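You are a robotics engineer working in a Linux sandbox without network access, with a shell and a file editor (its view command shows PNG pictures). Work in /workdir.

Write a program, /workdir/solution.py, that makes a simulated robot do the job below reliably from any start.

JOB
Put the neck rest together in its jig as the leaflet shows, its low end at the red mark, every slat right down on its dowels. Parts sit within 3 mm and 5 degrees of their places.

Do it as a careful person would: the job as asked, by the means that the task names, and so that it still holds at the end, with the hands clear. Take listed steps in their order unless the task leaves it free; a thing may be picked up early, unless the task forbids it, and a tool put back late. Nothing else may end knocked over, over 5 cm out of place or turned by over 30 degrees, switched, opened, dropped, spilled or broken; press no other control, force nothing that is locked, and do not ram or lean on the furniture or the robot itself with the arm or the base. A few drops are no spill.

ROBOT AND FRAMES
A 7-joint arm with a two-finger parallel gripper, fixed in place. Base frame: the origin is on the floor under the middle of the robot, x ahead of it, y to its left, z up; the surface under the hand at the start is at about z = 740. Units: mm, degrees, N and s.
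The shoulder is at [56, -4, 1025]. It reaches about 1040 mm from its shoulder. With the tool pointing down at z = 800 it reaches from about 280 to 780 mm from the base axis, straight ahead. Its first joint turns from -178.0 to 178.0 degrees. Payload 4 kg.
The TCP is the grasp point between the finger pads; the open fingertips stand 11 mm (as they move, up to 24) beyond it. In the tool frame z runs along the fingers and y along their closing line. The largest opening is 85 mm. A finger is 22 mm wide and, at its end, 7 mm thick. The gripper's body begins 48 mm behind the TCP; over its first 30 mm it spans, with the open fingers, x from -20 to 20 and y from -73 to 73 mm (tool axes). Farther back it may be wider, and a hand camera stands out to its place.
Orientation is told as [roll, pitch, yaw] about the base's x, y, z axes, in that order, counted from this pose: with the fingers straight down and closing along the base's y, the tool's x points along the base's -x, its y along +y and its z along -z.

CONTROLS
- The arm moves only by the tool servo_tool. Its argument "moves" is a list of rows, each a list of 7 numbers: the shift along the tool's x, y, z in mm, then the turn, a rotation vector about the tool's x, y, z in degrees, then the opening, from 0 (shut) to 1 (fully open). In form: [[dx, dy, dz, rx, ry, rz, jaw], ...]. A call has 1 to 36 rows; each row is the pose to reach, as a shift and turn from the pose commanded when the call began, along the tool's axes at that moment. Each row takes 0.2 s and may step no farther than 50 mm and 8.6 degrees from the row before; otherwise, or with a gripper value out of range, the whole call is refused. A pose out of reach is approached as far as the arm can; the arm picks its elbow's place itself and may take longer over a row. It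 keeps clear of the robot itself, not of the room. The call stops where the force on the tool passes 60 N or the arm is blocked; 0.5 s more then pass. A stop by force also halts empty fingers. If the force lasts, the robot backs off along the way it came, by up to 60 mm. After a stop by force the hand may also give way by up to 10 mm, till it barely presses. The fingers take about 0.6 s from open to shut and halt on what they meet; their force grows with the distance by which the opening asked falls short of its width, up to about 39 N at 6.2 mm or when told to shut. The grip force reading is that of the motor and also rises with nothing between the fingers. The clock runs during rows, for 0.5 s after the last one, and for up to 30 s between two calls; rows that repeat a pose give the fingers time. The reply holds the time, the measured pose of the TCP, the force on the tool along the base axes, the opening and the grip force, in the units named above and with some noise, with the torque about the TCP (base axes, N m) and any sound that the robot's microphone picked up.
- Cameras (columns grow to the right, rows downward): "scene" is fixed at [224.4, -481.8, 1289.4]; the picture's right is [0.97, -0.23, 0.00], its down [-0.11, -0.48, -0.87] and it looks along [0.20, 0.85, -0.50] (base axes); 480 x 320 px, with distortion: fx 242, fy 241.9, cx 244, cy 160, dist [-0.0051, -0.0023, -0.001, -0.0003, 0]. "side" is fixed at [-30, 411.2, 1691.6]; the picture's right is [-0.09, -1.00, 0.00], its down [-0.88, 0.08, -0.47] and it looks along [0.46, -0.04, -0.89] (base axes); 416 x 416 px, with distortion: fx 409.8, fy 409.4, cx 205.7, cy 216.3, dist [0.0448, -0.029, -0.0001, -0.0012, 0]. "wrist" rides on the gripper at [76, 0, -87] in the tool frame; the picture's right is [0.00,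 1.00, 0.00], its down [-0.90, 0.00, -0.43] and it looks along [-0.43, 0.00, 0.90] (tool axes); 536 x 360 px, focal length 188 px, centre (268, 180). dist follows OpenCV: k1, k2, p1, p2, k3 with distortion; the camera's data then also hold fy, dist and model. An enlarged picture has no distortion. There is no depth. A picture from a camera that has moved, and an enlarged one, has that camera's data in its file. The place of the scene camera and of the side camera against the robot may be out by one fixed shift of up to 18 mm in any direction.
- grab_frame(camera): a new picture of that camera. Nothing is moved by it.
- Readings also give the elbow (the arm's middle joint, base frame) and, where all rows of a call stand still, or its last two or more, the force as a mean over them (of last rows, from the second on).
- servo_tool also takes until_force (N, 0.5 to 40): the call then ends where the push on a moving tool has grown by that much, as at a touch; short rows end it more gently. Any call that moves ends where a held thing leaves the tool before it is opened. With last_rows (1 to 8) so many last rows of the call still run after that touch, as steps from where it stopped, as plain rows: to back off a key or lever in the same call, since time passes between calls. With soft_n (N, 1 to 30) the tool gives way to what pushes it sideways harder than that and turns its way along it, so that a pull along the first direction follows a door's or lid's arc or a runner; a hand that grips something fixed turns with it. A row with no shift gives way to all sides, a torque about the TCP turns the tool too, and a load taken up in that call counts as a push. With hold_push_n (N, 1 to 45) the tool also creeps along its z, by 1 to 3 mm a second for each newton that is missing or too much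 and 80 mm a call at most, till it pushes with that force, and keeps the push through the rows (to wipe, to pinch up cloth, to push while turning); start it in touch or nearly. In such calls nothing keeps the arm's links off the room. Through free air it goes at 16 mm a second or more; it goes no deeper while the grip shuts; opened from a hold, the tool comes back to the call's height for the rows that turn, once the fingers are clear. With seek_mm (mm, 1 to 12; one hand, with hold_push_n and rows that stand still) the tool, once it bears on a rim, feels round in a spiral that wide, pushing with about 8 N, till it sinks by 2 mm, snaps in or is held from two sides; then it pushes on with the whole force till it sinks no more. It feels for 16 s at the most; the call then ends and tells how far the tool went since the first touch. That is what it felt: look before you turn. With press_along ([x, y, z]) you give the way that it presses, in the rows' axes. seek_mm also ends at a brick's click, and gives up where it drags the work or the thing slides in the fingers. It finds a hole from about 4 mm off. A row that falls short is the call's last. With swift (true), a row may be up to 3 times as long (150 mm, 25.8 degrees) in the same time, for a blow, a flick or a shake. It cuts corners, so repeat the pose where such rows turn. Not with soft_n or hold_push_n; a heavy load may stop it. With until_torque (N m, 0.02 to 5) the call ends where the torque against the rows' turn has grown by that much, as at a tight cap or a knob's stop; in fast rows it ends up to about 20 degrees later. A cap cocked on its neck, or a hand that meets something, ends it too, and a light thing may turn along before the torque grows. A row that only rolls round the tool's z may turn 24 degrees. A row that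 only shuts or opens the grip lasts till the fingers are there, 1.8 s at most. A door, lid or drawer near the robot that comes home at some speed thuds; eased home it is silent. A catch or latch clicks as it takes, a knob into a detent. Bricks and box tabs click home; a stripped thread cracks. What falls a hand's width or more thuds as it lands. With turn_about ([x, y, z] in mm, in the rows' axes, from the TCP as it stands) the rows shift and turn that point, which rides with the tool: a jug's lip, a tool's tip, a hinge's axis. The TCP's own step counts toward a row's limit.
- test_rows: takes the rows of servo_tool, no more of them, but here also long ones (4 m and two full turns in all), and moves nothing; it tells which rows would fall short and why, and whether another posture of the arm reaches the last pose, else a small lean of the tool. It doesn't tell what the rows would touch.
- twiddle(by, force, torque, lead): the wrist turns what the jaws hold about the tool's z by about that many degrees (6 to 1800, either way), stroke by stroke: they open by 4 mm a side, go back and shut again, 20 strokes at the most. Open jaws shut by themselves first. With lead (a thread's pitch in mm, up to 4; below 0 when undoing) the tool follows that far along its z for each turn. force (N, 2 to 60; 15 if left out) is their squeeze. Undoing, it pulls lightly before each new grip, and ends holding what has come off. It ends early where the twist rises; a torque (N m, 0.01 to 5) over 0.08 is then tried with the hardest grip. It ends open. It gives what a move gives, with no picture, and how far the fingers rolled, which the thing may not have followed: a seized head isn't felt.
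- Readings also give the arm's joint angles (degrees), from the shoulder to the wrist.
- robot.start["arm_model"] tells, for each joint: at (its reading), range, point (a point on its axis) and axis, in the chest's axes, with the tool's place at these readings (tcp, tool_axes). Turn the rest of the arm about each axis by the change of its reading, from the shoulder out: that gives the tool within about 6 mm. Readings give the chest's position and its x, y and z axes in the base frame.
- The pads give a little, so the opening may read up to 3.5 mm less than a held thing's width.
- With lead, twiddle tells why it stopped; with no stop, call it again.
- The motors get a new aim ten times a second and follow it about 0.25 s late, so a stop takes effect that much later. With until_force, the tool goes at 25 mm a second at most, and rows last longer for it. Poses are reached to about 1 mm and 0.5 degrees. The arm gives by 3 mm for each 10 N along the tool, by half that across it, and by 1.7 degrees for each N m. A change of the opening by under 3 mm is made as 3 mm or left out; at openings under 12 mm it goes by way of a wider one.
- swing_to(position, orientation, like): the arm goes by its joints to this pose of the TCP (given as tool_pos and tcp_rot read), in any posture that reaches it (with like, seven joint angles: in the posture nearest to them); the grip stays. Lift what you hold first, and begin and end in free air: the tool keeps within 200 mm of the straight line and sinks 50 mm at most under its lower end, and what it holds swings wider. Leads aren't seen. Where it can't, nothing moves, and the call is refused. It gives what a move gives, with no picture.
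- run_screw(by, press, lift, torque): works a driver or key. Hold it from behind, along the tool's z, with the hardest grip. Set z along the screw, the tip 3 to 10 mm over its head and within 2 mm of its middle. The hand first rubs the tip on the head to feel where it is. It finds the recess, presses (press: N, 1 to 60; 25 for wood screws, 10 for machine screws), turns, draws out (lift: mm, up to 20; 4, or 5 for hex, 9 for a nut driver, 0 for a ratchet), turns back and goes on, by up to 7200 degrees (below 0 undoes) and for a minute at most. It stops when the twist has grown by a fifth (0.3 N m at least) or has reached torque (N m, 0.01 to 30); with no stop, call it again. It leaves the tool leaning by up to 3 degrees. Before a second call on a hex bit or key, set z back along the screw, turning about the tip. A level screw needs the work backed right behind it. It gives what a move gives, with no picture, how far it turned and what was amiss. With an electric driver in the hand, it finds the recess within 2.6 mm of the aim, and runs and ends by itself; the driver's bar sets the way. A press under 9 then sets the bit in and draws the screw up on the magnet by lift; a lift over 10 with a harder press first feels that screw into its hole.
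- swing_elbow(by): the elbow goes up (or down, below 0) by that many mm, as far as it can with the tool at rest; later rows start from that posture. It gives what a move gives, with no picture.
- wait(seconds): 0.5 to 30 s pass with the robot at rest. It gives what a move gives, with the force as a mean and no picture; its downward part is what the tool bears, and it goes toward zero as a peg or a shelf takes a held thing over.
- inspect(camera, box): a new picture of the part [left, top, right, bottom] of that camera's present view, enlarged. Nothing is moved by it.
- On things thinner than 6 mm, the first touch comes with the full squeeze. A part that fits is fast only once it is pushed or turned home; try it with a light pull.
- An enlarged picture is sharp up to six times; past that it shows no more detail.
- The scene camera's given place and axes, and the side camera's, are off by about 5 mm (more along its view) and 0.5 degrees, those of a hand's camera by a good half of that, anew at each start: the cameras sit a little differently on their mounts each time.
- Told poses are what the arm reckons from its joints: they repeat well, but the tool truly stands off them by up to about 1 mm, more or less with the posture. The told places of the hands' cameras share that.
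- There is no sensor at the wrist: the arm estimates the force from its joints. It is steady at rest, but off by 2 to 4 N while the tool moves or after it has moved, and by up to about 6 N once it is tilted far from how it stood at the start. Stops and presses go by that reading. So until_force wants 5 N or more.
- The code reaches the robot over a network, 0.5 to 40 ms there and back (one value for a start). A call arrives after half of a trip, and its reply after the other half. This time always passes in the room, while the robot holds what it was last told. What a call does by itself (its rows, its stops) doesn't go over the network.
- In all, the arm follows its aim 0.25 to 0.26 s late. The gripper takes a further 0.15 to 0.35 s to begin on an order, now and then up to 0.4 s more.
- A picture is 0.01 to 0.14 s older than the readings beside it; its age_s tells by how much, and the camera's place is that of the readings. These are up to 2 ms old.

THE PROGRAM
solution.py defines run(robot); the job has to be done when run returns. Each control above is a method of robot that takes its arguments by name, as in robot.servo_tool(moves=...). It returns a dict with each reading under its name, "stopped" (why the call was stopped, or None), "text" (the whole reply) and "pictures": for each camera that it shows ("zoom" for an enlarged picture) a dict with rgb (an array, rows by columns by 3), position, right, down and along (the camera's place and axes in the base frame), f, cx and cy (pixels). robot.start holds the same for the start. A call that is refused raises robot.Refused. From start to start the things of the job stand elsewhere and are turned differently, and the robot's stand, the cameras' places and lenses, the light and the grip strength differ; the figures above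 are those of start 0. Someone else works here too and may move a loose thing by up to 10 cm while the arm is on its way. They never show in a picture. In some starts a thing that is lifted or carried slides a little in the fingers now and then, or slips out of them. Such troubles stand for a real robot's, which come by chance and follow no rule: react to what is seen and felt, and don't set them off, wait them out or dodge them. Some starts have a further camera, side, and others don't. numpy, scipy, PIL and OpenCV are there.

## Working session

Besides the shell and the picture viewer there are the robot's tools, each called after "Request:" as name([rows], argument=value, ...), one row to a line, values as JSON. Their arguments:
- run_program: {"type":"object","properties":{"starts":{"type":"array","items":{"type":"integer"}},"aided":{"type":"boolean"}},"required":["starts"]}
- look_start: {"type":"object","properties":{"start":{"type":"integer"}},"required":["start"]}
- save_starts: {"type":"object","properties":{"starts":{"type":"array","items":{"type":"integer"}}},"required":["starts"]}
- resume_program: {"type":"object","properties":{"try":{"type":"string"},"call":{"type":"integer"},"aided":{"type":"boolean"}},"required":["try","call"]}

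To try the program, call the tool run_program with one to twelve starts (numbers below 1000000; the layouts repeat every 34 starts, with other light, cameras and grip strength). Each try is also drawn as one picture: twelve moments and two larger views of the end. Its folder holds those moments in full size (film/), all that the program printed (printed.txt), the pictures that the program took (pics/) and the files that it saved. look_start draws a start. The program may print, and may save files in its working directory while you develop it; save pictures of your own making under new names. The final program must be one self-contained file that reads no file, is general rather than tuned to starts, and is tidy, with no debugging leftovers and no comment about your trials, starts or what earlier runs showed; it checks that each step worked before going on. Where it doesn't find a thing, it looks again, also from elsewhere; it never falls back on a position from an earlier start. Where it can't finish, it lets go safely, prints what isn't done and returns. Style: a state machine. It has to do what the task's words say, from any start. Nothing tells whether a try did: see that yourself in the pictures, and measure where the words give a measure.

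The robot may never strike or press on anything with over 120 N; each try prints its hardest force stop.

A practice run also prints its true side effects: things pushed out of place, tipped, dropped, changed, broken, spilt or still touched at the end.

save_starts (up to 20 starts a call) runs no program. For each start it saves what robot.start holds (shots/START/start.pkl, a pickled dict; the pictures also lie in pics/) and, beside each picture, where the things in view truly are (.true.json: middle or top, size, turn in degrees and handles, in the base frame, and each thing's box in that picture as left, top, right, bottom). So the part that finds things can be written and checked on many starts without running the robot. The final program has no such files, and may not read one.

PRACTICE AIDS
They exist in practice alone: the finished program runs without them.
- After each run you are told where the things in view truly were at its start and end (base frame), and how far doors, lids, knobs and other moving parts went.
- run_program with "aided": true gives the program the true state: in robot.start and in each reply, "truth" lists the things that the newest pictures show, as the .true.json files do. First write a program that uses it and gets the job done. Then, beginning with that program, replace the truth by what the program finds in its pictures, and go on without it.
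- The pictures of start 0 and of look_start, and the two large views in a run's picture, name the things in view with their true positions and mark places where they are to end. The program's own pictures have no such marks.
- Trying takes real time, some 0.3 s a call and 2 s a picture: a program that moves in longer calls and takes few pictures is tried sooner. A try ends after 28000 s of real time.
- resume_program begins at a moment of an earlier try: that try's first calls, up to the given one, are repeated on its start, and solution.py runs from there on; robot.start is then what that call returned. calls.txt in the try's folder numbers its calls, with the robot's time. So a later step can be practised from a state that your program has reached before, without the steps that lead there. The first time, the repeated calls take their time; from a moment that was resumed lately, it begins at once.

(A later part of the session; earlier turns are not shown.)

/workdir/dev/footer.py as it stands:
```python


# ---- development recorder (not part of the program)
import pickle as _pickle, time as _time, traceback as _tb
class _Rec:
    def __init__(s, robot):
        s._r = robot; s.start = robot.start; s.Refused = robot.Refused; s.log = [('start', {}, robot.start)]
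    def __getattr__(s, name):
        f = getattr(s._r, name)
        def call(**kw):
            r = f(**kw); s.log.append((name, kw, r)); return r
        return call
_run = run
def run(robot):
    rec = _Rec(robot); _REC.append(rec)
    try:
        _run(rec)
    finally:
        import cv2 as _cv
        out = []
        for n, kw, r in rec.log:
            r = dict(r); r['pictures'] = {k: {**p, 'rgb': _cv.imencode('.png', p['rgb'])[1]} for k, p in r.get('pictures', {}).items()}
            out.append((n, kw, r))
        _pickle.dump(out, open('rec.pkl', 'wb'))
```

View /workdir/view/a.png

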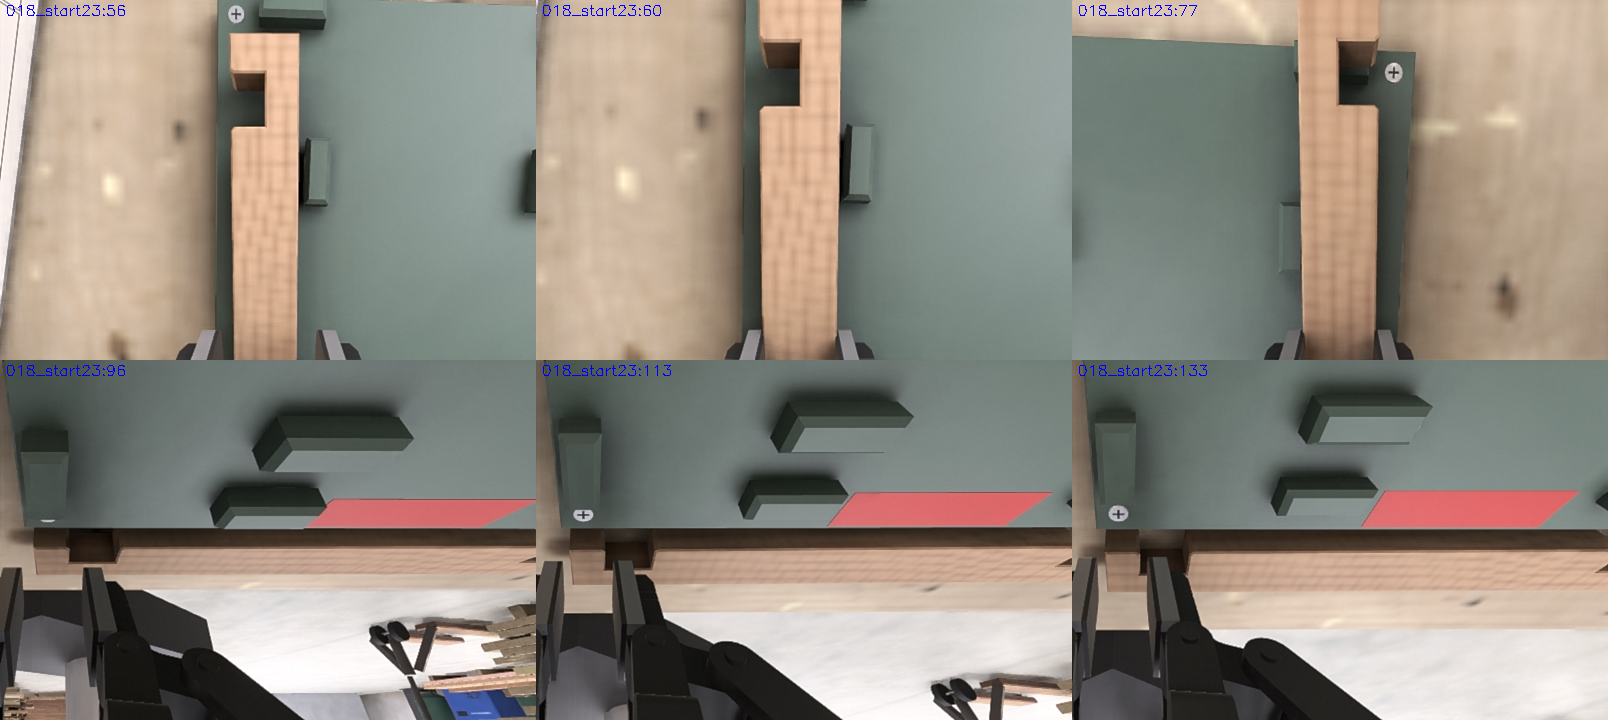

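```bash
cd /workdir; ls; cat mk.sh; wc -l src/*.py dev/*.py; cat src/a_head.py src/b_geom.py
```

```text
dev
mk.sh
mont.py
pics
runs
shots
solution.py
src
src_bak_016
start0
view
#!/bin/bash
cd /workdir
python3 - "$@" <<'P'
import glob,sys
t='\n\n\n'.join(open(f).read().strip('\n') for f in sorted(glob.glob('src/[a-z]_*.py')))+'\n'
open('dev/core.py','w').write(t+open('dev/debug.py').read())
open('solution.py','w').write(t+open('dev/debug.py').read()+''.join(open(f).read() for f in sys.argv[1:])+open('dev/footer.py').read())
P
    14 src/a_head.py
   316 src/b_geom.py
   186 src/c_view.py
   216 src/d_find.py
   187 src/e_arm.py
   234 src/f_plan.py
   383 src/g_job.py
    29 dev/cal0.py
    28 dev/cal1.py
    30 dev/cal2.py
    28 dev/cal3.py
     8 dev/calls.py
     7 dev/cfg.py
    78 dev/cheekfit.py
    17 dev/col.py
  1563 dev/core.py
    18 dev/debug.py
    19 dev/det.py
    16 dev/det2.py
    18 dev/det3.py
    24 dev/drop_main.py
     6 dev/ed.py
    24 dev/footer.py
    21 dev/leaf.py
    41 dev/lib0.py
    31 dev/load.py
    12 dev/mont.py
    15 dev/notch_main.py
    17 dev/orth.py
    33 dev/plan_all.py
    16 dev/plan_one.py
    10 dev/pp.py
    12 dev/show.py
  1039 dev/sol_v1.py
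    17 dev/survey_main.py
    13 dev/t1.py
     8 dev/t2.py
    13 dev/t3.py
    11 dev/truth.py
  4758 total
"""Assemble the neck rest in its jig: two stretchers, two cheeks, seven slats.

Everything is found with the hand's camera, whose mounting is first calibrated on the jig.
Poses are 4 x 4 matrices in the base frame (mm). A part's frame has x along its length
(a cheek's points to its high end), z up, and its origin in the middle of its underside.
"""
from dataclasses import dataclass, replace
from functools import cache
from itertools import product

import cv2
import numpy as np
from scipy.spatial.transform import Rotation

# ----------------------------------------------------------------------------- poses

X, Y, Z = np.eye(3)
TOOL_DOWN = np.diag([-1.0, 1.0, -1.0])


def pose(position=(0, 0, 0), rotation=np.eye(3)):
    matrix = np.eye(4)
    matrix[:3, :3], matrix[:3, 3] = rotation, position
    return matrix


def turn(vector):
    return Rotation.from_rotvec(vector, degrees=True).as_matrix()


def turn_vector(rotation):
    return Rotation.from_matrix(rotation[:3, :3]).as_rotvec(degrees=True)


def level_pose(x, y, z, yaw):
    return pose((x, y, z), turn(Z * yaw))


def roll(angle):
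    return pose(rotation=turn(X * angle))


def nudge(delta):
    """The pose for a shift (mm) and a rotation vector (degrees)."""
    return pose(delta[:3], turn(delta[3:]))


def shifted(matrix, shift):
    return pose(matrix[:3, 3] + shift, matrix[:3, :3])


def inverse(matrix):
    return pose(-matrix[:3, 3] @ matrix[:3, :3], matrix[:3, :3].T)


def apply(matrix, points):
    return np.asarray(points, float) @ matrix[:3, :3].T + matrix[:3, 3]


def offset(reference, matrix):
    """Shift and rotation vector that lead from one pose to another, in the first one's axes."""
    relative = inverse(reference) @ matrix
    return np.r_[relative[:3, 3], turn_vector(relative)]


def blend(start, end, share):
    return start @ nudge(offset(start, end) * share)


def wrap(angle):
    return (angle + 180) % 360 - 180


def bearing(vector):
    return np.degrees(np.arctan2(vector[1], vector[0]))


def norm(vectors):
    return np.linalg.norm(vectors, axis=-1)


def unit(vectors):
    vectors = np.asarray(vectors, float)
    return vectors / np.maximum(norm(vectors), 1e-9)[..., None]


def hand_axes(yaw, lean):
    """Fingers down, camera towards yaw, and the wrist leaning away from the camera's side."""
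    return turn(Z * (yaw + 180)) @ TOOL_DOWN @ turn(Y * lean)


def lattice(xs, ys, zs):
    return np.array(list(product(xs, ys, zs)), float)


def box_distance(gaps):
    """The distance from a box (below 0 inside it), from the gaps to its sides along each axis."""
    return norm(np.maximum(gaps, 0)) + np.minimum(gaps.max(-1), 0)


# ----------------------------------------------------------------------------- the kit

PLATE = (104.0, 139.0, 12.0)       # the jig's half depth, half width and thickness
BLOCK_HEIGHT = 10.0
SLOT_X, NOTCH_Y = 70.0, 100.0      # where stretchers and cheeks sit in the jig
FACET, FACET_SLOPES = 40.0, np.array([4.0, 10.0, 16.0, 22.0, 22.0, 12.0, 0.0])
DOWEL_RADIUS, DOWEL_LENGTH = 4.0, 15.0
SLAT_COLOURS = ("pale", "dark", "pale", "pale", "pale", "dark", "pale")   # from the low end

CHEEK_X = np.r_[0, np.cumsum(FACET * np.cos(np.radians(FACET_SLOPES)))]
CHEEK_X -= CHEEK_X[-1] / 2
CHEEK_Z = 32.0 + np.r_[0, np.cumsum(FACET * np.sin(np.radians(FACET_SLOPES)))]
DOWELS = [pose((x, 0, z), turn(-Y * slope)) for x, z, slope in
          zip((CHEEK_X[1:] + CHEEK_X[:-1]) / 2, (CHEEK_Z[1:] + CHEEK_Z[:-1]) / 2, FACET_SLOPES)]

SHARP, ROUNDED, INNER = 0, 1, 2    # an edge shows always, only as outline, or only with both faces


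class Outline:
    """Points on a thing's edges, each with its tangent and the normals of its two faces."""

    def __init__(self):
        self.samples = np.zeros((0, 13))

    def add(self, point, tangent, first, second, sort):
        self.samples = np.vstack([self.samples, np.r_[point, unit(tangent), unit(first), unit(second), sort]])

    def line(self, start, end, first, second, sort=SHARP, spacing=6.0):
        start, end = np.array(start, float), np.array(end, float)
        count = round(norm(end - start) / spacing)
        for share in (np.arange(count) + 0.75) / (count + 0.5):
            self.add(start + share * (end - start), end - start, first, second, sort)

    def ring(self, frame, radius, height, first, second, sort=SHARP, count=12):
        """A circle about a frame's z; its faces' normals are given as (outward, upward)."""
        axis = frame[:3, 2]
        for angle in np.arange(count) * 360 / count:
            out = frame[:3, :3] @ turn(Z * angle) @ X
            self.add(frame[:3, 3] + radius * out + height * axis, np.cross(axis, out),
                     first[0] * out + first[1] * axis, second[0] * out + second[1] * axis, sort)

    def facing(self, eye):
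        """Points and tangents of the edges that face an eye at this place."""
        sight = eye - self.samples[:, :3]
        first = (sight * self.samples[:, 6:9]).sum(1) > 0
        second = (sight * self.samples[:, 9:12]).sum(1) > 0
        shown = np.choose(self.samples[:, 12].astype(int), [first | second, first ^ second, first & second])
        return self.samples[shown, :3], self.samples[shown, 3:6]

    def contains(self, points, margin=0.0):
        return np.zeros(points.shape[:-1], bool)


class Board(Outline):
    """A wooden part: a side profile (x, z, anticlockwise) of even thickness."""

    def __init__(self, profile, thickness, chamfer, grip_x=0.0):
        super().__init__()
        self.profile = np.array(profile, float)
        self.half_length, self.height = self.profile.max(0)
        self.thickness, self.grip_x, self.dowels = thickness, grip_x, []
        corners = np.insert(self.profile, 1, 0, axis=1)
        runs = unit(np.roll(corners, -1, 0) - corners)
        normals = np.cross(Y, runs)
        half = Y * thickness / 2
        for k, (start, end) in enumerate(zip(corners, np.roll(corners, -1, 0))):
            for side in (-1, 1):
                if normals[k, 2] > 0.5:
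                    bevel, sunk, inset = normals[k] + side * Y, -chamfer * normals[k], -chamfer * side * Y
                    self.line(start + side * half + sunk, end + side * half + sunk, side * Y, bevel)
                    self.line(start + side * half + inset, end + side * half + inset, bevel, normals[k], ROUNDED)
                else:
                    self.line(start + side * half, end + side * half, side * Y, normals[k])
            if runs[k] @ runs[k - 1] < 0.8:
                sort = INNER if runs[k] @ normals[k - 1] > 0 else SHARP
                self.line(start - half, start + half, normals[k - 1], normals[k], sort, spacing=2.5)
        upper = np.flatnonzero(normals[:, 2] > 0.5)[::-1]
        lower = np.flatnonzero(normals[:, 2] < -0.5)
        self.top_line = np.array([self.profile[(k + i) % len(corners)] for k in upper for i in (1, 0)]).T
        self.foot_line = np.array([self.profile[(k + i) % len(corners)] for k in lower for i in (0, 1)]).T
        self.points = np.vstack([lattice([x], (-thickness / 2, 0, thickness / 2),
                                         np.linspace(0, self.top(x), int(self.top(x) / 16) + 2))
                                 for x in np.linspace(-self.half_length, self.half_length, 25)])

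    def top(self, x):
        return np.interp(x, *self.top_line)

    def drill(self, x):
        frame = pose((x, 0, self.height))
        self.ring(frame, 4.3, -1.2, (-1, 1), (-1, 0), count=16)
        self.ring(frame, 5.5, 0.0, (0, 1), (-1, 1), ROUNDED, count=16)

    def add_dowel(self, frame):
        self.dowels.append(frame)
        self.points = np.vstack([self.points, apply(frame, lattice((-3, 3), (-3, 3), (DOWEL_LENGTH,)))])
        self.height = max(self.height, apply(frame, Z * DOWEL_LENGTH)[2])
        self.ring(frame, DOWEL_RADIUS, 0.0, (0, 1), (1, 0), INNER)
        self.ring(frame, DOWEL_RADIUS, DOWEL_LENGTH - 1.4, (1, 0), (1, 1))
        self.ring(frame, DOWEL_RADIUS - 1.4, DOWEL_LENGTH, (1, 1), (0, 1), ROUNDED)
        for angle in range(0, 360, 20):
            out, before, after = (frame[:3, :3] @ turn(Z * (angle + a)) @ X for a in (0, -10, 10))
            foot = frame[:3, 3] + DOWEL_RADIUS * out
            self.line(foot, foot + frame[:3, 2] * (DOWEL_LENGTH - 1.4), before, after, ROUNDED, spacing=4)

    def distance(self, points):
        """Roughly how far points (in the part's frame) lie from the wood; below 0 inside it."""
        x, y, z = np.moveaxis(points, -1, 0)
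        gaps = np.stack([abs(x) - self.half_length, abs(y) - self.thickness / 2,
                         np.maximum(z - self.top(x), np.interp(x, *self.foot_line) - z)], -1)
        nearest = box_distance(gaps)
        for frame in self.dowels:
            local = apply(inverse(frame), points)
            nearest = np.minimum(nearest, np.maximum(norm(local[..., :2]) - DOWEL_RADIUS,
                                                     abs(local[..., 2] - DOWEL_LENGTH / 2) - DOWEL_LENGTH / 2))
        return nearest

    def contains(self, points, margin=0.0):
        return self.distance(points) < margin


def make_stretcher():
    notch = [(12, 28), (10.5, 26.5), (10.5, 14), (-10.5, 14), (-10.5, 26.5), (-12, 28)]
    notches = [(x + dx, z) for x in (NOTCH_Y, -NOTCH_Y) for dx, z in notch]
    return Board([(-125, 0), (125, 0), (125, 28), *notches, (-125, 28)], 16.0, 0.8)


def make_cheek():
    notches = [(x + dx, z) for x in (-SLOT_X, SLOT_X) for dx, z in ((-8.5, 0), (-8.5, 14), (8.5, 14), (8.5, 0))]
    cheek = Board([(CHEEK_X[0], 0), *notches, (CHEEK_X[-1], 0), *zip(CHEEK_X[::-1], CHEEK_Z[::-1])],
                  20.0, 0.5, grip_x=25.0)
    for frame in DOWELS:
        cheek.add_dowel(frame)
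    return cheek


def make_slat():
    slat = Board([(-140, 0), (140, 0), (140, 15), (-140, 15)], 29.0, 1.2)
    for x in (-NOTCH_Y, NOTCH_Y):
        slat.drill(x)
    return slat


class Jig(Outline):
    """The plate's rim, its screws and the red mark; the origin is the middle of its top."""

    def __init__(self):
        super().__init__()
        depth, width, thickness = PLATE
        for a, b in product((-1, 1), (-1, 1)):
            self.ring(pose((96.0 * a, 131.0 * b, 0)), 4.0, 0.4, Z[1:], Z[1:], count=16)
        for side, (z, face) in product((-1, 1), ((0, Z), (-thickness, -Z))):
            self.line((side * depth, -width, z), (side * depth, width, z), face, side * X, ROUNDED, spacing=12)
            self.line((-48, side * width, z), (48, side * width, z), face, side * Y, ROUNDED, spacing=8)
        self.line((-85, -35, 0.2), (-85, 35, 0.2), Z, Z)
        for side in (-1, 1):
            self.line((-103, 35 * side, 0.2), (-85, 35 * side, 0.2), Z, Z, spacing=3)
        self.points = lattice(np.linspace(-depth, depth, 15), np.linspace(-width, width, 19), (BLOCK_HEIGHT,))

    def distance(self, points):
        """How far points lie from the plate, its guide blocks and its end stops."""
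        folded = np.concatenate([abs(points[..., :2]), points[..., 2:]], -1)
        boxes = [((0, 0, -PLATE[2]), PLATE), ((SLOT_X, 131.5, 0), (15, 6, BLOCK_HEIGHT))]
        boxes += [((SLOT_X + side, 60, 0), (6, 15, BLOCK_HEIGHT)) for side in (-14.5, 14.5)]
        return np.min([box_distance(abs(folded - middle) - half) for middle, half in boxes], 0)


STRETCHER, CHEEK, SLAT, JIG = make_stretcher(), make_cheek(), make_slat(), Jig()
SHAPES = {"stretcher": STRETCHER, "cheek": CHEEK, "pale": SLAT, "dark": SLAT, "jig": JIG}


@dataclass(eq=False)
class Part:
    kind: str
    pose: np.ndarray

    @property
    def shape(self):
        return SHAPES[self.kind]

    @property
    def points(self):
        return apply(self.pose, self.shape.points)

    @property
    def middle(self):
        return self.points.mean(0)

    def distance(self, points):
        return self.shape.distance(apply(inverse(self.pose), points))


# ----------------------------------------------------------------------------- the hand

MAX_OPENING = 85.0
WRIST_LENGTH = 309.5               # from the wrist's centre to the TCP
CAMERA_IN_TOOL = pose((76.3, 0, -87), np.array([[0, 1, 0], [-0.9026, 0, -0.4305], [-0.4305, 0, 0.9026]]).T)


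def fingertip_depth(opening):
    return np.interp(opening, (0, 17, 29, 45, 65, 85), (24.3, 24.1, 23.5, 21.8, 17.8, 11.0))


def hand_blocks(opening):
    """Corners of blocks (tool frame) that enclose the fingers and their links, then the body."""
    gap, tip = opening / 2, fingertip_depth(opening)
    blocks = []
    for side in (-1, 1):
        blocks += [lattice((-11, 11), (side * gap, side * (gap + 7.5)), (tip - 38, tip)),
                   lattice((-7, 7), (side * gap, side * (gap + 13.5)), (tip - 43, tip - 6)),
                   np.array([(x, side * y, z) for x in (-17, 17) for y, z in
                             ((gap, tip - 42), (gap + 31, tip - 46), (7, -78), (70, -70))])]
    return blocks + [lattice((-20, 20), (-42, 42), (-90, -49))]


@cache
def hand_points(opening):
    """Points all over the hand, its camera and the wrist (tool frame), for checks of clearance."""
    points = []
    for block in hand_blocks(opening) + [lattice((62, 98), (-22, 22), (-118, -82)),
                                         lattice((-57, 57), (-20, 20), (-122, -84)),
                                         lattice((-38, 38), (-38, 38), (-WRIST_LENGTH, -122))]:
        shares = lattice(*(np.linspace(0, 1, 2 + int(norm(block[k] - block[0]) / 21)) for k in (4, 2, 1)))
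        weights = (1 - abs(shares[:, None] - lattice((0, 1), (0, 1), (0, 1)))).prod(2)
        points.append(weights[(shares % 1 == 0).any(1)] @ block)
    return np.vstack(points)


def way_out(tool):
    """The steepest way up that keeps the fingers parallel to the faces between them."""
    return unit(Z - tool[:3, 1] * tool[2, 1])
```

```bash
cd /workdir; cat src/c_view.py
```

```text
# ----------------------------------------------------------------------------- pictures

class View:
    """A picture and its camera; mount corrects the told place of the hand's camera."""

    def __init__(self, picture, mount=np.eye(4), opening=None):
        self.told = pose(picture["position"], np.column_stack([picture[k] for k in ("right", "down", "along")]))
        self.mount = mount
        self.focal = picture["f"]
        self.centre = np.array([picture["cx"], picture["cy"]]) - 0.5
        self.levels = picture["rgb"].astype(np.float32) + 20
        self.colour = np.log(self.levels)
        self.open = np.ones(self.colour.shape[:2], np.uint8)
        if opening is not None:
            for block in hand_blocks(opening):
                pixels = self.project(apply(self.tool, block))
                cv2.fillConvexPoly(self.open, cv2.convexHull(np.round(pixels).astype(np.int32)), 0)
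            self.open = cv2.erode(self.open, np.ones((2 * round(self.focal / 60) + 1,) * 2, np.uint8))
        self.open[:3] = self.open[-3:] = self.open[:, :3] = self.open[:, -3:] = 0

    @property
    def camera(self):
        return self.told @ self.mount

    @property
    def eye(self):
        return self.camera[:3, 3]

    @property
    def tool(self):
        return self.told @ inverse(CAMERA_IN_TOOL)

    def project(self, points):
        local = apply(inverse(self.camera), points)
        return local[..., :2] / np.maximum(local[..., 2:], 1.0) * self.focal + self.centre

    def sample(self, image, pixels, interpolation=cv2.INTER_LINEAR):
        """An image's values at an array of pixel places."""
        grid = np.clip(pixels, -9999, 9999).astype(np.float32).reshape(len(pixels), -1, 2)
        values = cv2.remap(image, grid, None, interpolation, borderMode=cv2.BORDER_REPLICATE)
        return values.reshape(pixels.shape[:-1] + image.shape[2:])

    def shows(self, pixels):
        return self.sample(self.open, pixels, cv2.INTER_NEAREST) > 0


class Edges:
    """The edges of a thing that a view should show, and the contrast found across each."""

    STEP = 0.5           # pixels between samples across an edge
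    FAINT = 0.035        # the least contrast that counts as an edge

    def __init__(self, view, shape, place, reach, others=()):
        eye = apply(inverse(place), view.eye)
        points, tangents = shape.facing(eye)
        rays = points[:, None] + unit(eye - points)[:, None] * np.geomspace(1.5, 110, 14)[:, None]
        hidden = shape.contains(rays, -0.3).any(1)
        for other in others:
            hidden |= (other.distance(apply(place, rays)) < -0.3).any(1)
        pixels = view.project(apply(place, points))
        keep = ~hidden & view.shows(pixels)
        self.view, self.points, self.pixels = view, points[keep], pixels[keep]
        self.count = keep.sum()
        if not self.count:
            return
        along = unit(view.project(apply(place, self.points + 0.1 * tangents[keep])) - self.pixels)
        self.across = along[:, ::-1] * (1, -1)
        self.scale = apply(inverse(view.camera) @ place, self.points)[:, 2] / view.focal    # mm per pixel
        half = int(min(reach / self.scale.min(), 60) / self.STEP) + 6
        steps = np.arange(-half, half + 1) * self.STEP
        grid = (self.pixels[:, None, None] + steps[:, None, None] * self.across[:, None, None]
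                + np.array([-1.0, 0.0, 1.0])[:, None] * along[:, None, None])
        colours = view.sample(view.levels, grid, cv2.INTER_CUBIC).mean(2)
        colours /= colours[:, half - 6:half + 7].mean(1, keepdims=True)
        self.contrast = norm(colours[:, 4:] - colours[:, :-4]) * view.shows(grid[:, 2:-2, 1])
        self.steps = steps[2:-2]

    def nearest(self, reach):
        """For each edge point the offset (mm) of the likeliest edge near it, and a weight."""
        before, middle, after = self.contrast[:, :-2], self.contrast[:, 1:-1], self.contrast[:, 2:]
        spread = np.maximum(reach, 1.2 * self.scale)[:, None]
        merit = (np.sqrt(middle) * ((middle >= before) & (middle > after) & (middle > self.FAINT))
                 * np.maximum(1 - (self.steps[1:-1] * self.scale[:, None] / (1.5 * spread)) ** 2, 0))
        rows, best = np.arange(self.count), merit.argmax(1)
        a, b, c = before[rows, best], middle[rows, best], after[rows, best]
        fine = np.clip(0.5 * (a - c) / np.minimum(a - 2 * b + c, -1e-6), -0.5, 0.5)
        return (self.steps[1:-1][best] + fine * self.STEP) * self.scale, (merit.max(1) > 0) * b / (b + 0.15)

    def motion(self, place):
        """How far (mm) the points would move across their edges if the thing had this pose."""
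        return ((self.view.project(apply(place, self.points)) - self.pixels) * self.across).sum(1) * self.scale


def robust_step(slopes, gaps, weights, reach, spread, so_far):
    """One weighted least-squares step that plays down outliers and heeds a prior spread."""
    prior = 1 / np.maximum(spread, 1e-4) ** 2
    step = np.zeros(len(spread))
    for width in (1.0, 0.6, 0.4, 0.3):
        trust = 4 * weights / (1 + ((gaps - slopes @ step) / (width * reach)) ** 2) ** 2
        step = np.linalg.solve(slopes.T @ (slopes * trust[:, None]) + np.diag(prior),
                               slopes.T @ (trust * gaps) - prior * so_far)
    return step


def fit(shape, place, views, spread, reaches=(3.0, 2.0, 1.2, 0.8), others=()):
    """Move a thing's pose till its edges lie on those in the views.

    spread tells how far the pose may be out: along and about level axes with x along the thing.
    """
    frame = level_pose(*place[:3, 3], bearing(place[:3, 0]))
    tilt, delta = inverse(frame) @ place, np.zeros(6)
    for reach in reaches:
        now = frame @ nudge(delta) @ tilt
        edges = [e for e in (Edges(view, shape, now, 1.5 * reach, others) for view in views) if e.count]
        if not edges:
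            break
        gaps, weights = np.hstack([e.nearest(reach) for e in edges])
        slopes = np.array([np.hstack([e.motion(frame @ nudge(delta + 0.01 * axis) @ tilt) for e in edges])
                           for axis in np.eye(6)]).T / 0.01
        delta += robust_step(slopes, gaps, weights, reach, np.array(spread, float), delta)
    return frame @ nudge(delta) @ tilt


def agreement(shape, place, views, others=()):
    """How well (0 to 1) the views bear out a thing's lengthwise edges, and its crosswise ones."""
    hits, crosswise = [np.zeros(0)], [np.zeros(0, bool)]
    for edges in (Edges(view, shape, place, 3.0, others) for view in views):
        if edges.count:
            gaps, weights = edges.nearest(1.5)
            hits.append(weights * np.exp(-(gaps / np.maximum(0.9, 1.1 * edges.scale)) ** 2))
            crosswise.append(abs(edges.motion(place @ pose(X))) > 0.4)
    hits, crosswise = np.hstack(hits), np.hstack(crosswise)
    return tuple(hits[which].sum() / max(which.sum(), 18) for which in (~crosswise, crosswise))


def calibrate(views, jig, height_spread):
    """Fit the jig's pose and the camera's mounting together, allowing for the arm's error in each view."""
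    mount_spread, arm_spread = (3, 3, 5, 0.25, 0.25, 0.25), (0.5, 0.5, 0.5, 0.08, 0.08, 0.08)
    spread = np.r_[50, 50, height_spread, 0, 0, 20, mount_spread, np.tile(arm_spread, len(views))]
    delta = np.zeros(len(spread))

    def arrange(values):
        for view, own in zip(views, values[12:].reshape(-1, 6)):
            view.mount = nudge(values[6:12] + own)
        return jig @ nudge(values[:6])

    for reach in (10.0, 7.0, 5.0, 3.5, 2.5, 1.8, 1.5, 1.5):
        edges = [e for e in (Edges(view, JIG, arrange(delta), 1.5 * reach) for view in views) if e.count]
        if not edges:
            break
        gaps, weights = np.hstack([e.nearest(reach) for e in edges])
        slopes = np.array([np.hstack([e.motion(arrange(delta + 0.01 * axis)) for e in edges])
                           for axis in np.eye(len(delta))[:12]]).T / 0.01
        owners = np.repeat([views.index(e.view) for e in edges], [e.count for e in edges])
        slopes = np.hstack([slopes] + [slopes[:, 6:] * (owners == k)[:, None] for k in range(len(views))])
        delta += robust_step(slopes, gaps, weights / 4, reach, spread, delta)
    return arrange(delta), nudge(delta[6:12])


def find_jig(view, height):
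    """The jig's rough pose from a red bar at the rim of a green plate, with a score; or None."""
    cell, span = 3.0, 900.0
    xs = np.arange(-span, span, cell)
    grid = np.stack([*np.meshgrid(xs, xs), np.full((len(xs),) * 2, height)], -1)
    pixels = view.project(grid)
    colour, shown = view.sample(view.colour, pixels), view.shows(pixels)
    redness = colour[..., 0] - colour[..., 1]
    count, labels = cv2.connectedComponents(((redness > 0.55) & shown).astype(np.uint8))
    plate = np.array(list(product(np.linspace(-70, 95, 12), np.linspace(-125, 125, 16), [0])))
    rim = np.array([(x, y, 0) for x in (-120, 120) for y in np.linspace(-125, 125, 16)])
    best = None
    for label in range(1, count):
        bar = grid[labels == label]
        if not 600 < len(bar) * cell ** 2 < 2600:
            continue
        for yaw in range(0, 360, 2):
            place = pose(bar.mean(0), turn(Z * yaw)) @ pose(94 * X)
            inner, outer = (view.project(apply(place, points)) for points in (plate, rim))
            if view.shows(inner).mean() > 0.6 and view.shows(outer).mean() > 0.4:
                greens = [(view.sample(view.colour, p) @ (-1, 1, 0))[view.shows(p)] for p in (inner, outer)]
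                score = greens[0].mean() - greens[1].mean() - 0.004 * apply(inverse(place), bar)[:, 0].std()
                if score > 0.1 and (best is None or score > best[1]):
                    best = place, score
    return best
```

```bash
cd /workdir; cat src/d_find.py
```

```text
# ----------------------------------------------------------------------------- finding parts

def ramp(values, low, high):
    return np.clip((values - low) / (high - low), 0, 1)


def wood_maps(view):
    """For each kind of part, how much each pixel looks like its upper face, judged against the bench."""
    colour = cv2.GaussianBlur(view.colour, (0, 0), 0.7)
    light, red = colour.mean(2), colour[..., 0] - colour[..., 1]
    warm = (view.open > 0) & (colour[..., 0] - colour[..., 2] > 0.08)
    warm |= not warm.any()
    red, shade = red - np.median(red[warm]), light - np.median(light[warm])
    weight = (warm & (shade > -0.35)).astype(np.float32) + 1e-3
    nearby = cv2.blur(light * weight, (91, 91)) / cv2.blur(weight, (91, 91))
    brown = ramp(red, 0.02, 0.045) * ramp(red, 0.13, 0.1) * ramp(shade, -0.5, -0.15)
    return {"stretcher": brown, "cheek": brown, "dark": ramp(red, 0.07, 0.1) * ramp(shade, -0.15, -0.3),
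            "pale": ramp(light - nearby, 0.0, 0.12) * ramp(red, 0.05, 0.025) * warm}


def guesses(view, likeness, shape, level, count):
    """The likeliest poses of a part that stands at this level, by the look of its upper face."""
    def face(xs, ys):
        return np.array([(x, y, shape.top(x)) for x in xs for y in ys])

    def looks(points, spots, yaws):
        pixels = view.project(spots[:, None] + points @ turn(Z * yaws[:, None]).transpose(0, 2, 1))
        return (view.sample(likeness, pixels) * view.shows(pixels)).mean(1)

    length, half = shape.half_length, shape.thickness / 2
    xs = np.linspace(4 - length, length - 4, 12)
    axis = np.arange(-900.0, 900.0, 4.0)
    spots = np.stack([*np.meshgrid(axis, axis), np.full((len(axis),) * 2, level)], -1) + view.eye * (1, 1, 0)
    pixels = view.project(spots + Z * shape.top(0))
    spots = spots[(view.sample(likeness, pixels) > 0.6) & view.shows(pixels)]
    found = [np.zeros((0, 5))]
    for yaw in np.arange(0.0, 360 if shape is CHEEK else 180, 2.0) * (len(spots) > 0):
        yaws = np.array([yaw])
        kept = spots[looks(face(xs[1::3], [0]), spots, yaws) > 0.5] if len(spots) else spots
        if len(kept):
            score = (looks(face(xs, (3 - half, 0, half - 3)), kept, yaws)
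                     - 0.5 * looks(face(xs, (-half - 4, half + 4)), kept, yaws)
                     - 0.3 * looks(face((-length - 5, length + 5), (3 - half, 0, half - 3)), kept, yaws)
                     + 0.2 * looks(face((4 - length, length - 4), (3 - half, 0, half - 3)), kept, yaws))
            found.append(np.column_stack([kept, np.full(len(kept), yaw), score])[score > 0.5])
    found, places = np.vstack(found), []
    while len(found) and len(places) < count:
        best = found[found[:, 4].argmax()]
        places.append(level_pose(*best[:4]))
        near = apply(inverse(places[-1]), found[:, :3])
        turned = abs(wrap(found[:, 3] - best[3]) if shape is CHEEK else wrap(2 * (found[:, 3] - best[3])) / 2)
        found = found[(abs(near[:, 0]) > 60) | (abs(near[:, 1]) > half + 3) | (turned > 12)]
    return places


ON_A_LEVEL = (8, 8, 0, 0, 0, 4)      # how far a guess at a standing part's pose may be out
ANY_WAY = (10, 10, 10, 20, 5, 5)


def face_points(shape):
    return np.array([(x, 0, shape.top(x)) for x in np.linspace(-0.95, 0.95, 20) * shape.half_length])


def in_sight(view, points, others):
    """Which points a view shows, with none of these parts in front of them."""
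    rays = points[:, None] + unit(view.eye - points)[:, None] * np.linspace(1.5, 150, 30)[:, None]
    seen = view.shows(view.project(points))
    for other in others:
        seen &= (other.distance(rays) > -0.3).all(1)
    return seen


def find_parts(views, kinds, level, known):
    """Parts of these kinds (as many as are listed, at most) that stand at a level, other than known ones."""
    maps, candidates = [wood_maps(view) for view in views], []
    for kind in set(kinds):
        for view, wood in zip(views, maps):
            for place in guesses(view, wood[kind], SHAPES[kind], level, 4 + kinds.count(kind)):
                place = fit(SHAPES[kind], place, views, ON_A_LEVEL, (6.0, 4.0, 2.5, 1.8), known)
                candidates.append((np.prod(agreement(SHAPES[kind], place, views, known)), Part(kind, place)))
    found, missing = [], list(kinds)
    for _, part in sorted(candidates, key=lambda c: -c[0]):
        others, face = known + found, apply(part.pose, face_points(part.shape))
        if part.kind not in missing or any(other.distance(part.points).min() < -4 or
                                           other.distance(face - 5 * Z).min() < 2 for other in others):
            continue
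        part.pose = fit(part.shape, part.pose, views, ON_A_LEVEL, (4.0, 2.5, 1.8), others)
        face = apply(part.pose, face_points(part.shape))
        wooden = [view.sample(wood[part.kind], view.project(face)) * in_sight(view, face, others)
                  for view, wood in zip(views, maps)]
        lengthwise, crosswise = agreement(part.shape, part.pose, views, others)
        if np.max(wooden, 0).mean() > 0.55 and lengthwise > 0.42 and crosswise > 0.3:
            found.append(part)
            missing.remove(part.kind)
    return found


def refit(shape, place, views, spread, shifts=(np.zeros(3),), others=()):
    """Fit a part from some shifts of its pose; returns the best pose and how well the views bear it out."""
    fits = [fit(shape, place @ pose(shift), views, spread, (4.0, 2.5, 1.5, 1.0), others) for shift in shifts]
    return max(((f, np.prod(agreement(shape, f, views, others))) for f in fits), key=lambda c: c[1])


# ----------------------------------------------------------------------------- finding a part in any pose

class Silhouettes:
    """Scores poses of a part by how well its outline covers wood of its colour that nothing else explains."""

    def __init__(self, views, kind, known):
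        self.views, self.shape, self.inner, self.outer = views, SHAPES[kind], [], []
        for view in views:
            explained = np.zeros(view.open.shape, np.float32)
            for points in (part.points for part in known if part.shape is not JIG):
                cv2.fillConvexPoly(explained, cv2.convexHull(np.round(view.project(points)).astype(np.int32)), 1)
            likeness = cv2.GaussianBlur(wood_maps(view)[kind], (0, 0), 1.0)
            self.inner.append(np.where(view.open, likeness * (1 - 0.6 * explained), 0.3).astype(np.float32))
            self.outer.append(likeness * (1 - explained) * view.open)

    def covered(self, points):
        return np.prod([view.sample(inner, view.project(points)) for view, inner in zip(self.views, self.inner)], 0)

    def score(self, places):
        shape, total = self.shape, 0
        xs = np.linspace(-0.96, 0.96, 8) * shape.half_length
        heights = shape.top(xs)
        along, sideways, up, origin = (places[:, None, :3, k] for k in range(4))
        middles = origin + xs[:, None] * along + heights[:, None] / 2 * up
        for view, inner, outer in zip(self.views, self.inner, self.outer):
            across = unit(np.cross(along, middles - view.eye))
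            half = (abs((across * sideways).sum(-1)) * shape.thickness + abs((across * up).sum(-1)) * heights) / 2
            inside = np.hstack([middles + across * half[..., None] * share for share in (-0.6, 0.6)])
            outside = np.hstack([middles + across * (half[..., None] + 4) * side for side in (-1, 1)]
                                + [middles[:, [0, -1]] + along * np.array([[-gap], [gap]]) for gap in (12, 20)])
            total += view.sample(inner, view.project(inside)).mean(1)
            total -= 0.6 * view.sample(outer, view.project(outside)).mean(1)
        return total / len(self.views)

    def likeliest(self, near, bench, count):
        """A few different poses round a spot that score well, found by climbing from many random ones."""
        random = np.random.default_rng(0)
        spots = random.uniform((*near[:2] - 170, bench + 5), (*near[:2] + 170, bench + 135), (30000, 3))
        odds = self.covered(spots).astype(float) + 1e-6
        spots = spots[random.choice(len(spots), 20000, p=odds / odds.sum())]
        angles = np.column_stack([random.uniform(-180, 180, (len(spots), 2)), random.normal(0, 12, len(spots))])
        places = np.tile(np.eye(4), (len(spots), 1, 1))
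        places[:, :3, :3] = Rotation.from_euler("ZYX", angles[:, [0, 2, 1]], degrees=True).as_matrix()
        centre = pose(Z * self.shape.top(0) / 2)
        places[:, :3, 3] = spots
        places = places[np.argsort(-self.score(places @ inverse(centre)))[:300]]
        for size in np.geomspace(1, 0.15, 14):
            deltas = size * random.normal(0, (25, 5, 5, 35, 3, 3), (len(places), 8, 6))
            deltas *= random.random(deltas.shape) < 0.5
            deltas[:, 0] = 0
            steps = np.tile(np.eye(4), (len(places), 8, 1, 1))
            steps[..., :3, 3] = deltas[..., :3]
            steps[..., :3, :3] = turn(deltas[..., 3:].reshape(-1, 3)).reshape(-1, 8, 3, 3)
            children = places[:, None] @ steps
            scores = self.score(children.reshape(-1, 4, 4) @ inverse(centre)).reshape(-1, 8)
            places = children[np.arange(len(places)), scores.argmax(1)]
        places, chosen = places[np.argsort(-scores.max(1))], []
        while len(places) and len(chosen) < count:
            chosen.append(places[0] @ inverse(centre))
            ends = np.stack([apply(inverse(places[0]), places[:, :3, 3] + x * places[:, :3, 0]) for x in (-100, 100)])
            places = places[(norm(ends[..., 1:]).max(0) > 10) | (abs(ends[..., 0].mean(0)) > 30)]
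        return chosen


def rolled(shape, place, angle):
    """A part's pose after a roll about its long middle line."""
    centre = pose(Z * shape.top(0) / 2)
    return place @ centre @ roll(angle) @ inverse(centre)


def roll_of(place):
    return np.degrees(np.arctan2(place[2, 1], place[2, 2]))


def resting(shape, middle, yaw, angle, level):
    """The pose of a part that is rolled by an angle and rests on a level, under a given middle."""
    place = pose(rotation=turn(Z * yaw)) @ roll(angle)
    points = apply(place, shape.points)
    return shifted(place, (*(middle - points.mean(0))[:2], level - points[:, 2].min()))


def confirm(views, shape, place, bench, known):
    """A part's exact pose from a near one, made level if it rests on the bench; None if it isn't there."""
    place = fit(shape, place, views, (4, 4, 2, 3, 1, 2), (4.0, 2.5, 1.5, 1.0), known)
    points = apply(place, shape.points)
    flat = resting(shape, points.mean(0), bearing(place[:3, 0]), 90 * round(roll_of(place) / 90), bench)
    if norm(apply(flat, shape.points) - points).max() < 3.5:
        place = fit(shape, flat, views, ON_A_LEVEL, others=known)
    lengthwise, crosswise = agreement(shape, place, views, known)
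    debug("   confirm", lengthwise, crosswise, norm(apply(flat, shape.points) - points).max())
    return place if lengthwise > 0.42 and crosswise > 0.3 else None


def find_astray(views, kind, near, bench, known):
    """A part that may lie any way up and on anything, round a spot; or None."""
    shape, silhouettes, candidates = SHAPES[kind], Silhouettes(views, kind, known), []

    def sunk(place):
        points = apply(place, shape.points)
        return min([points[:, 2].min() - bench] + [other.distance(points).min() for other in known])

    def judged(place):
        return np.prod(agreement(shape, place, views, known)) * ramp(sunk(place), -7, -3), place

    for guess in silhouettes.likeliest(near, bench, 6):
        for angle in range(0, 180 if shape is SLAT else 360, 30):
            candidates.append(judged(fit(shape, rolled(shape, guess, angle), views, ANY_WAY, (7.0, 4.5, 3.0), known)))
    best = sorted(candidates, key=lambda c: -c[0])[:6]
    place = max((judged(fit(shape, place @ pose(X * slide), views, ANY_WAY, (5.0, 3.0, 2.0, 1.3), known))
                 for _, place in best for slide in (0, -9, 9)), key=lambda c: c[0])[1]
    place = confirm(views, shape, rolled(shape, place, 180 * (shape is SLAT and place[2, 2] < 0)), bench, known)
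    debug("astray", kind, *([] if place is None else [place[:3, 3], bearing(place[:3, 0]), roll_of(place), "sunk", sunk(place), "sil", silhouettes.score(place[None])]), np.array([c[0] for c in best]))
    return Part(kind, place) if place is not None and sunk(place) > -4 else None
```

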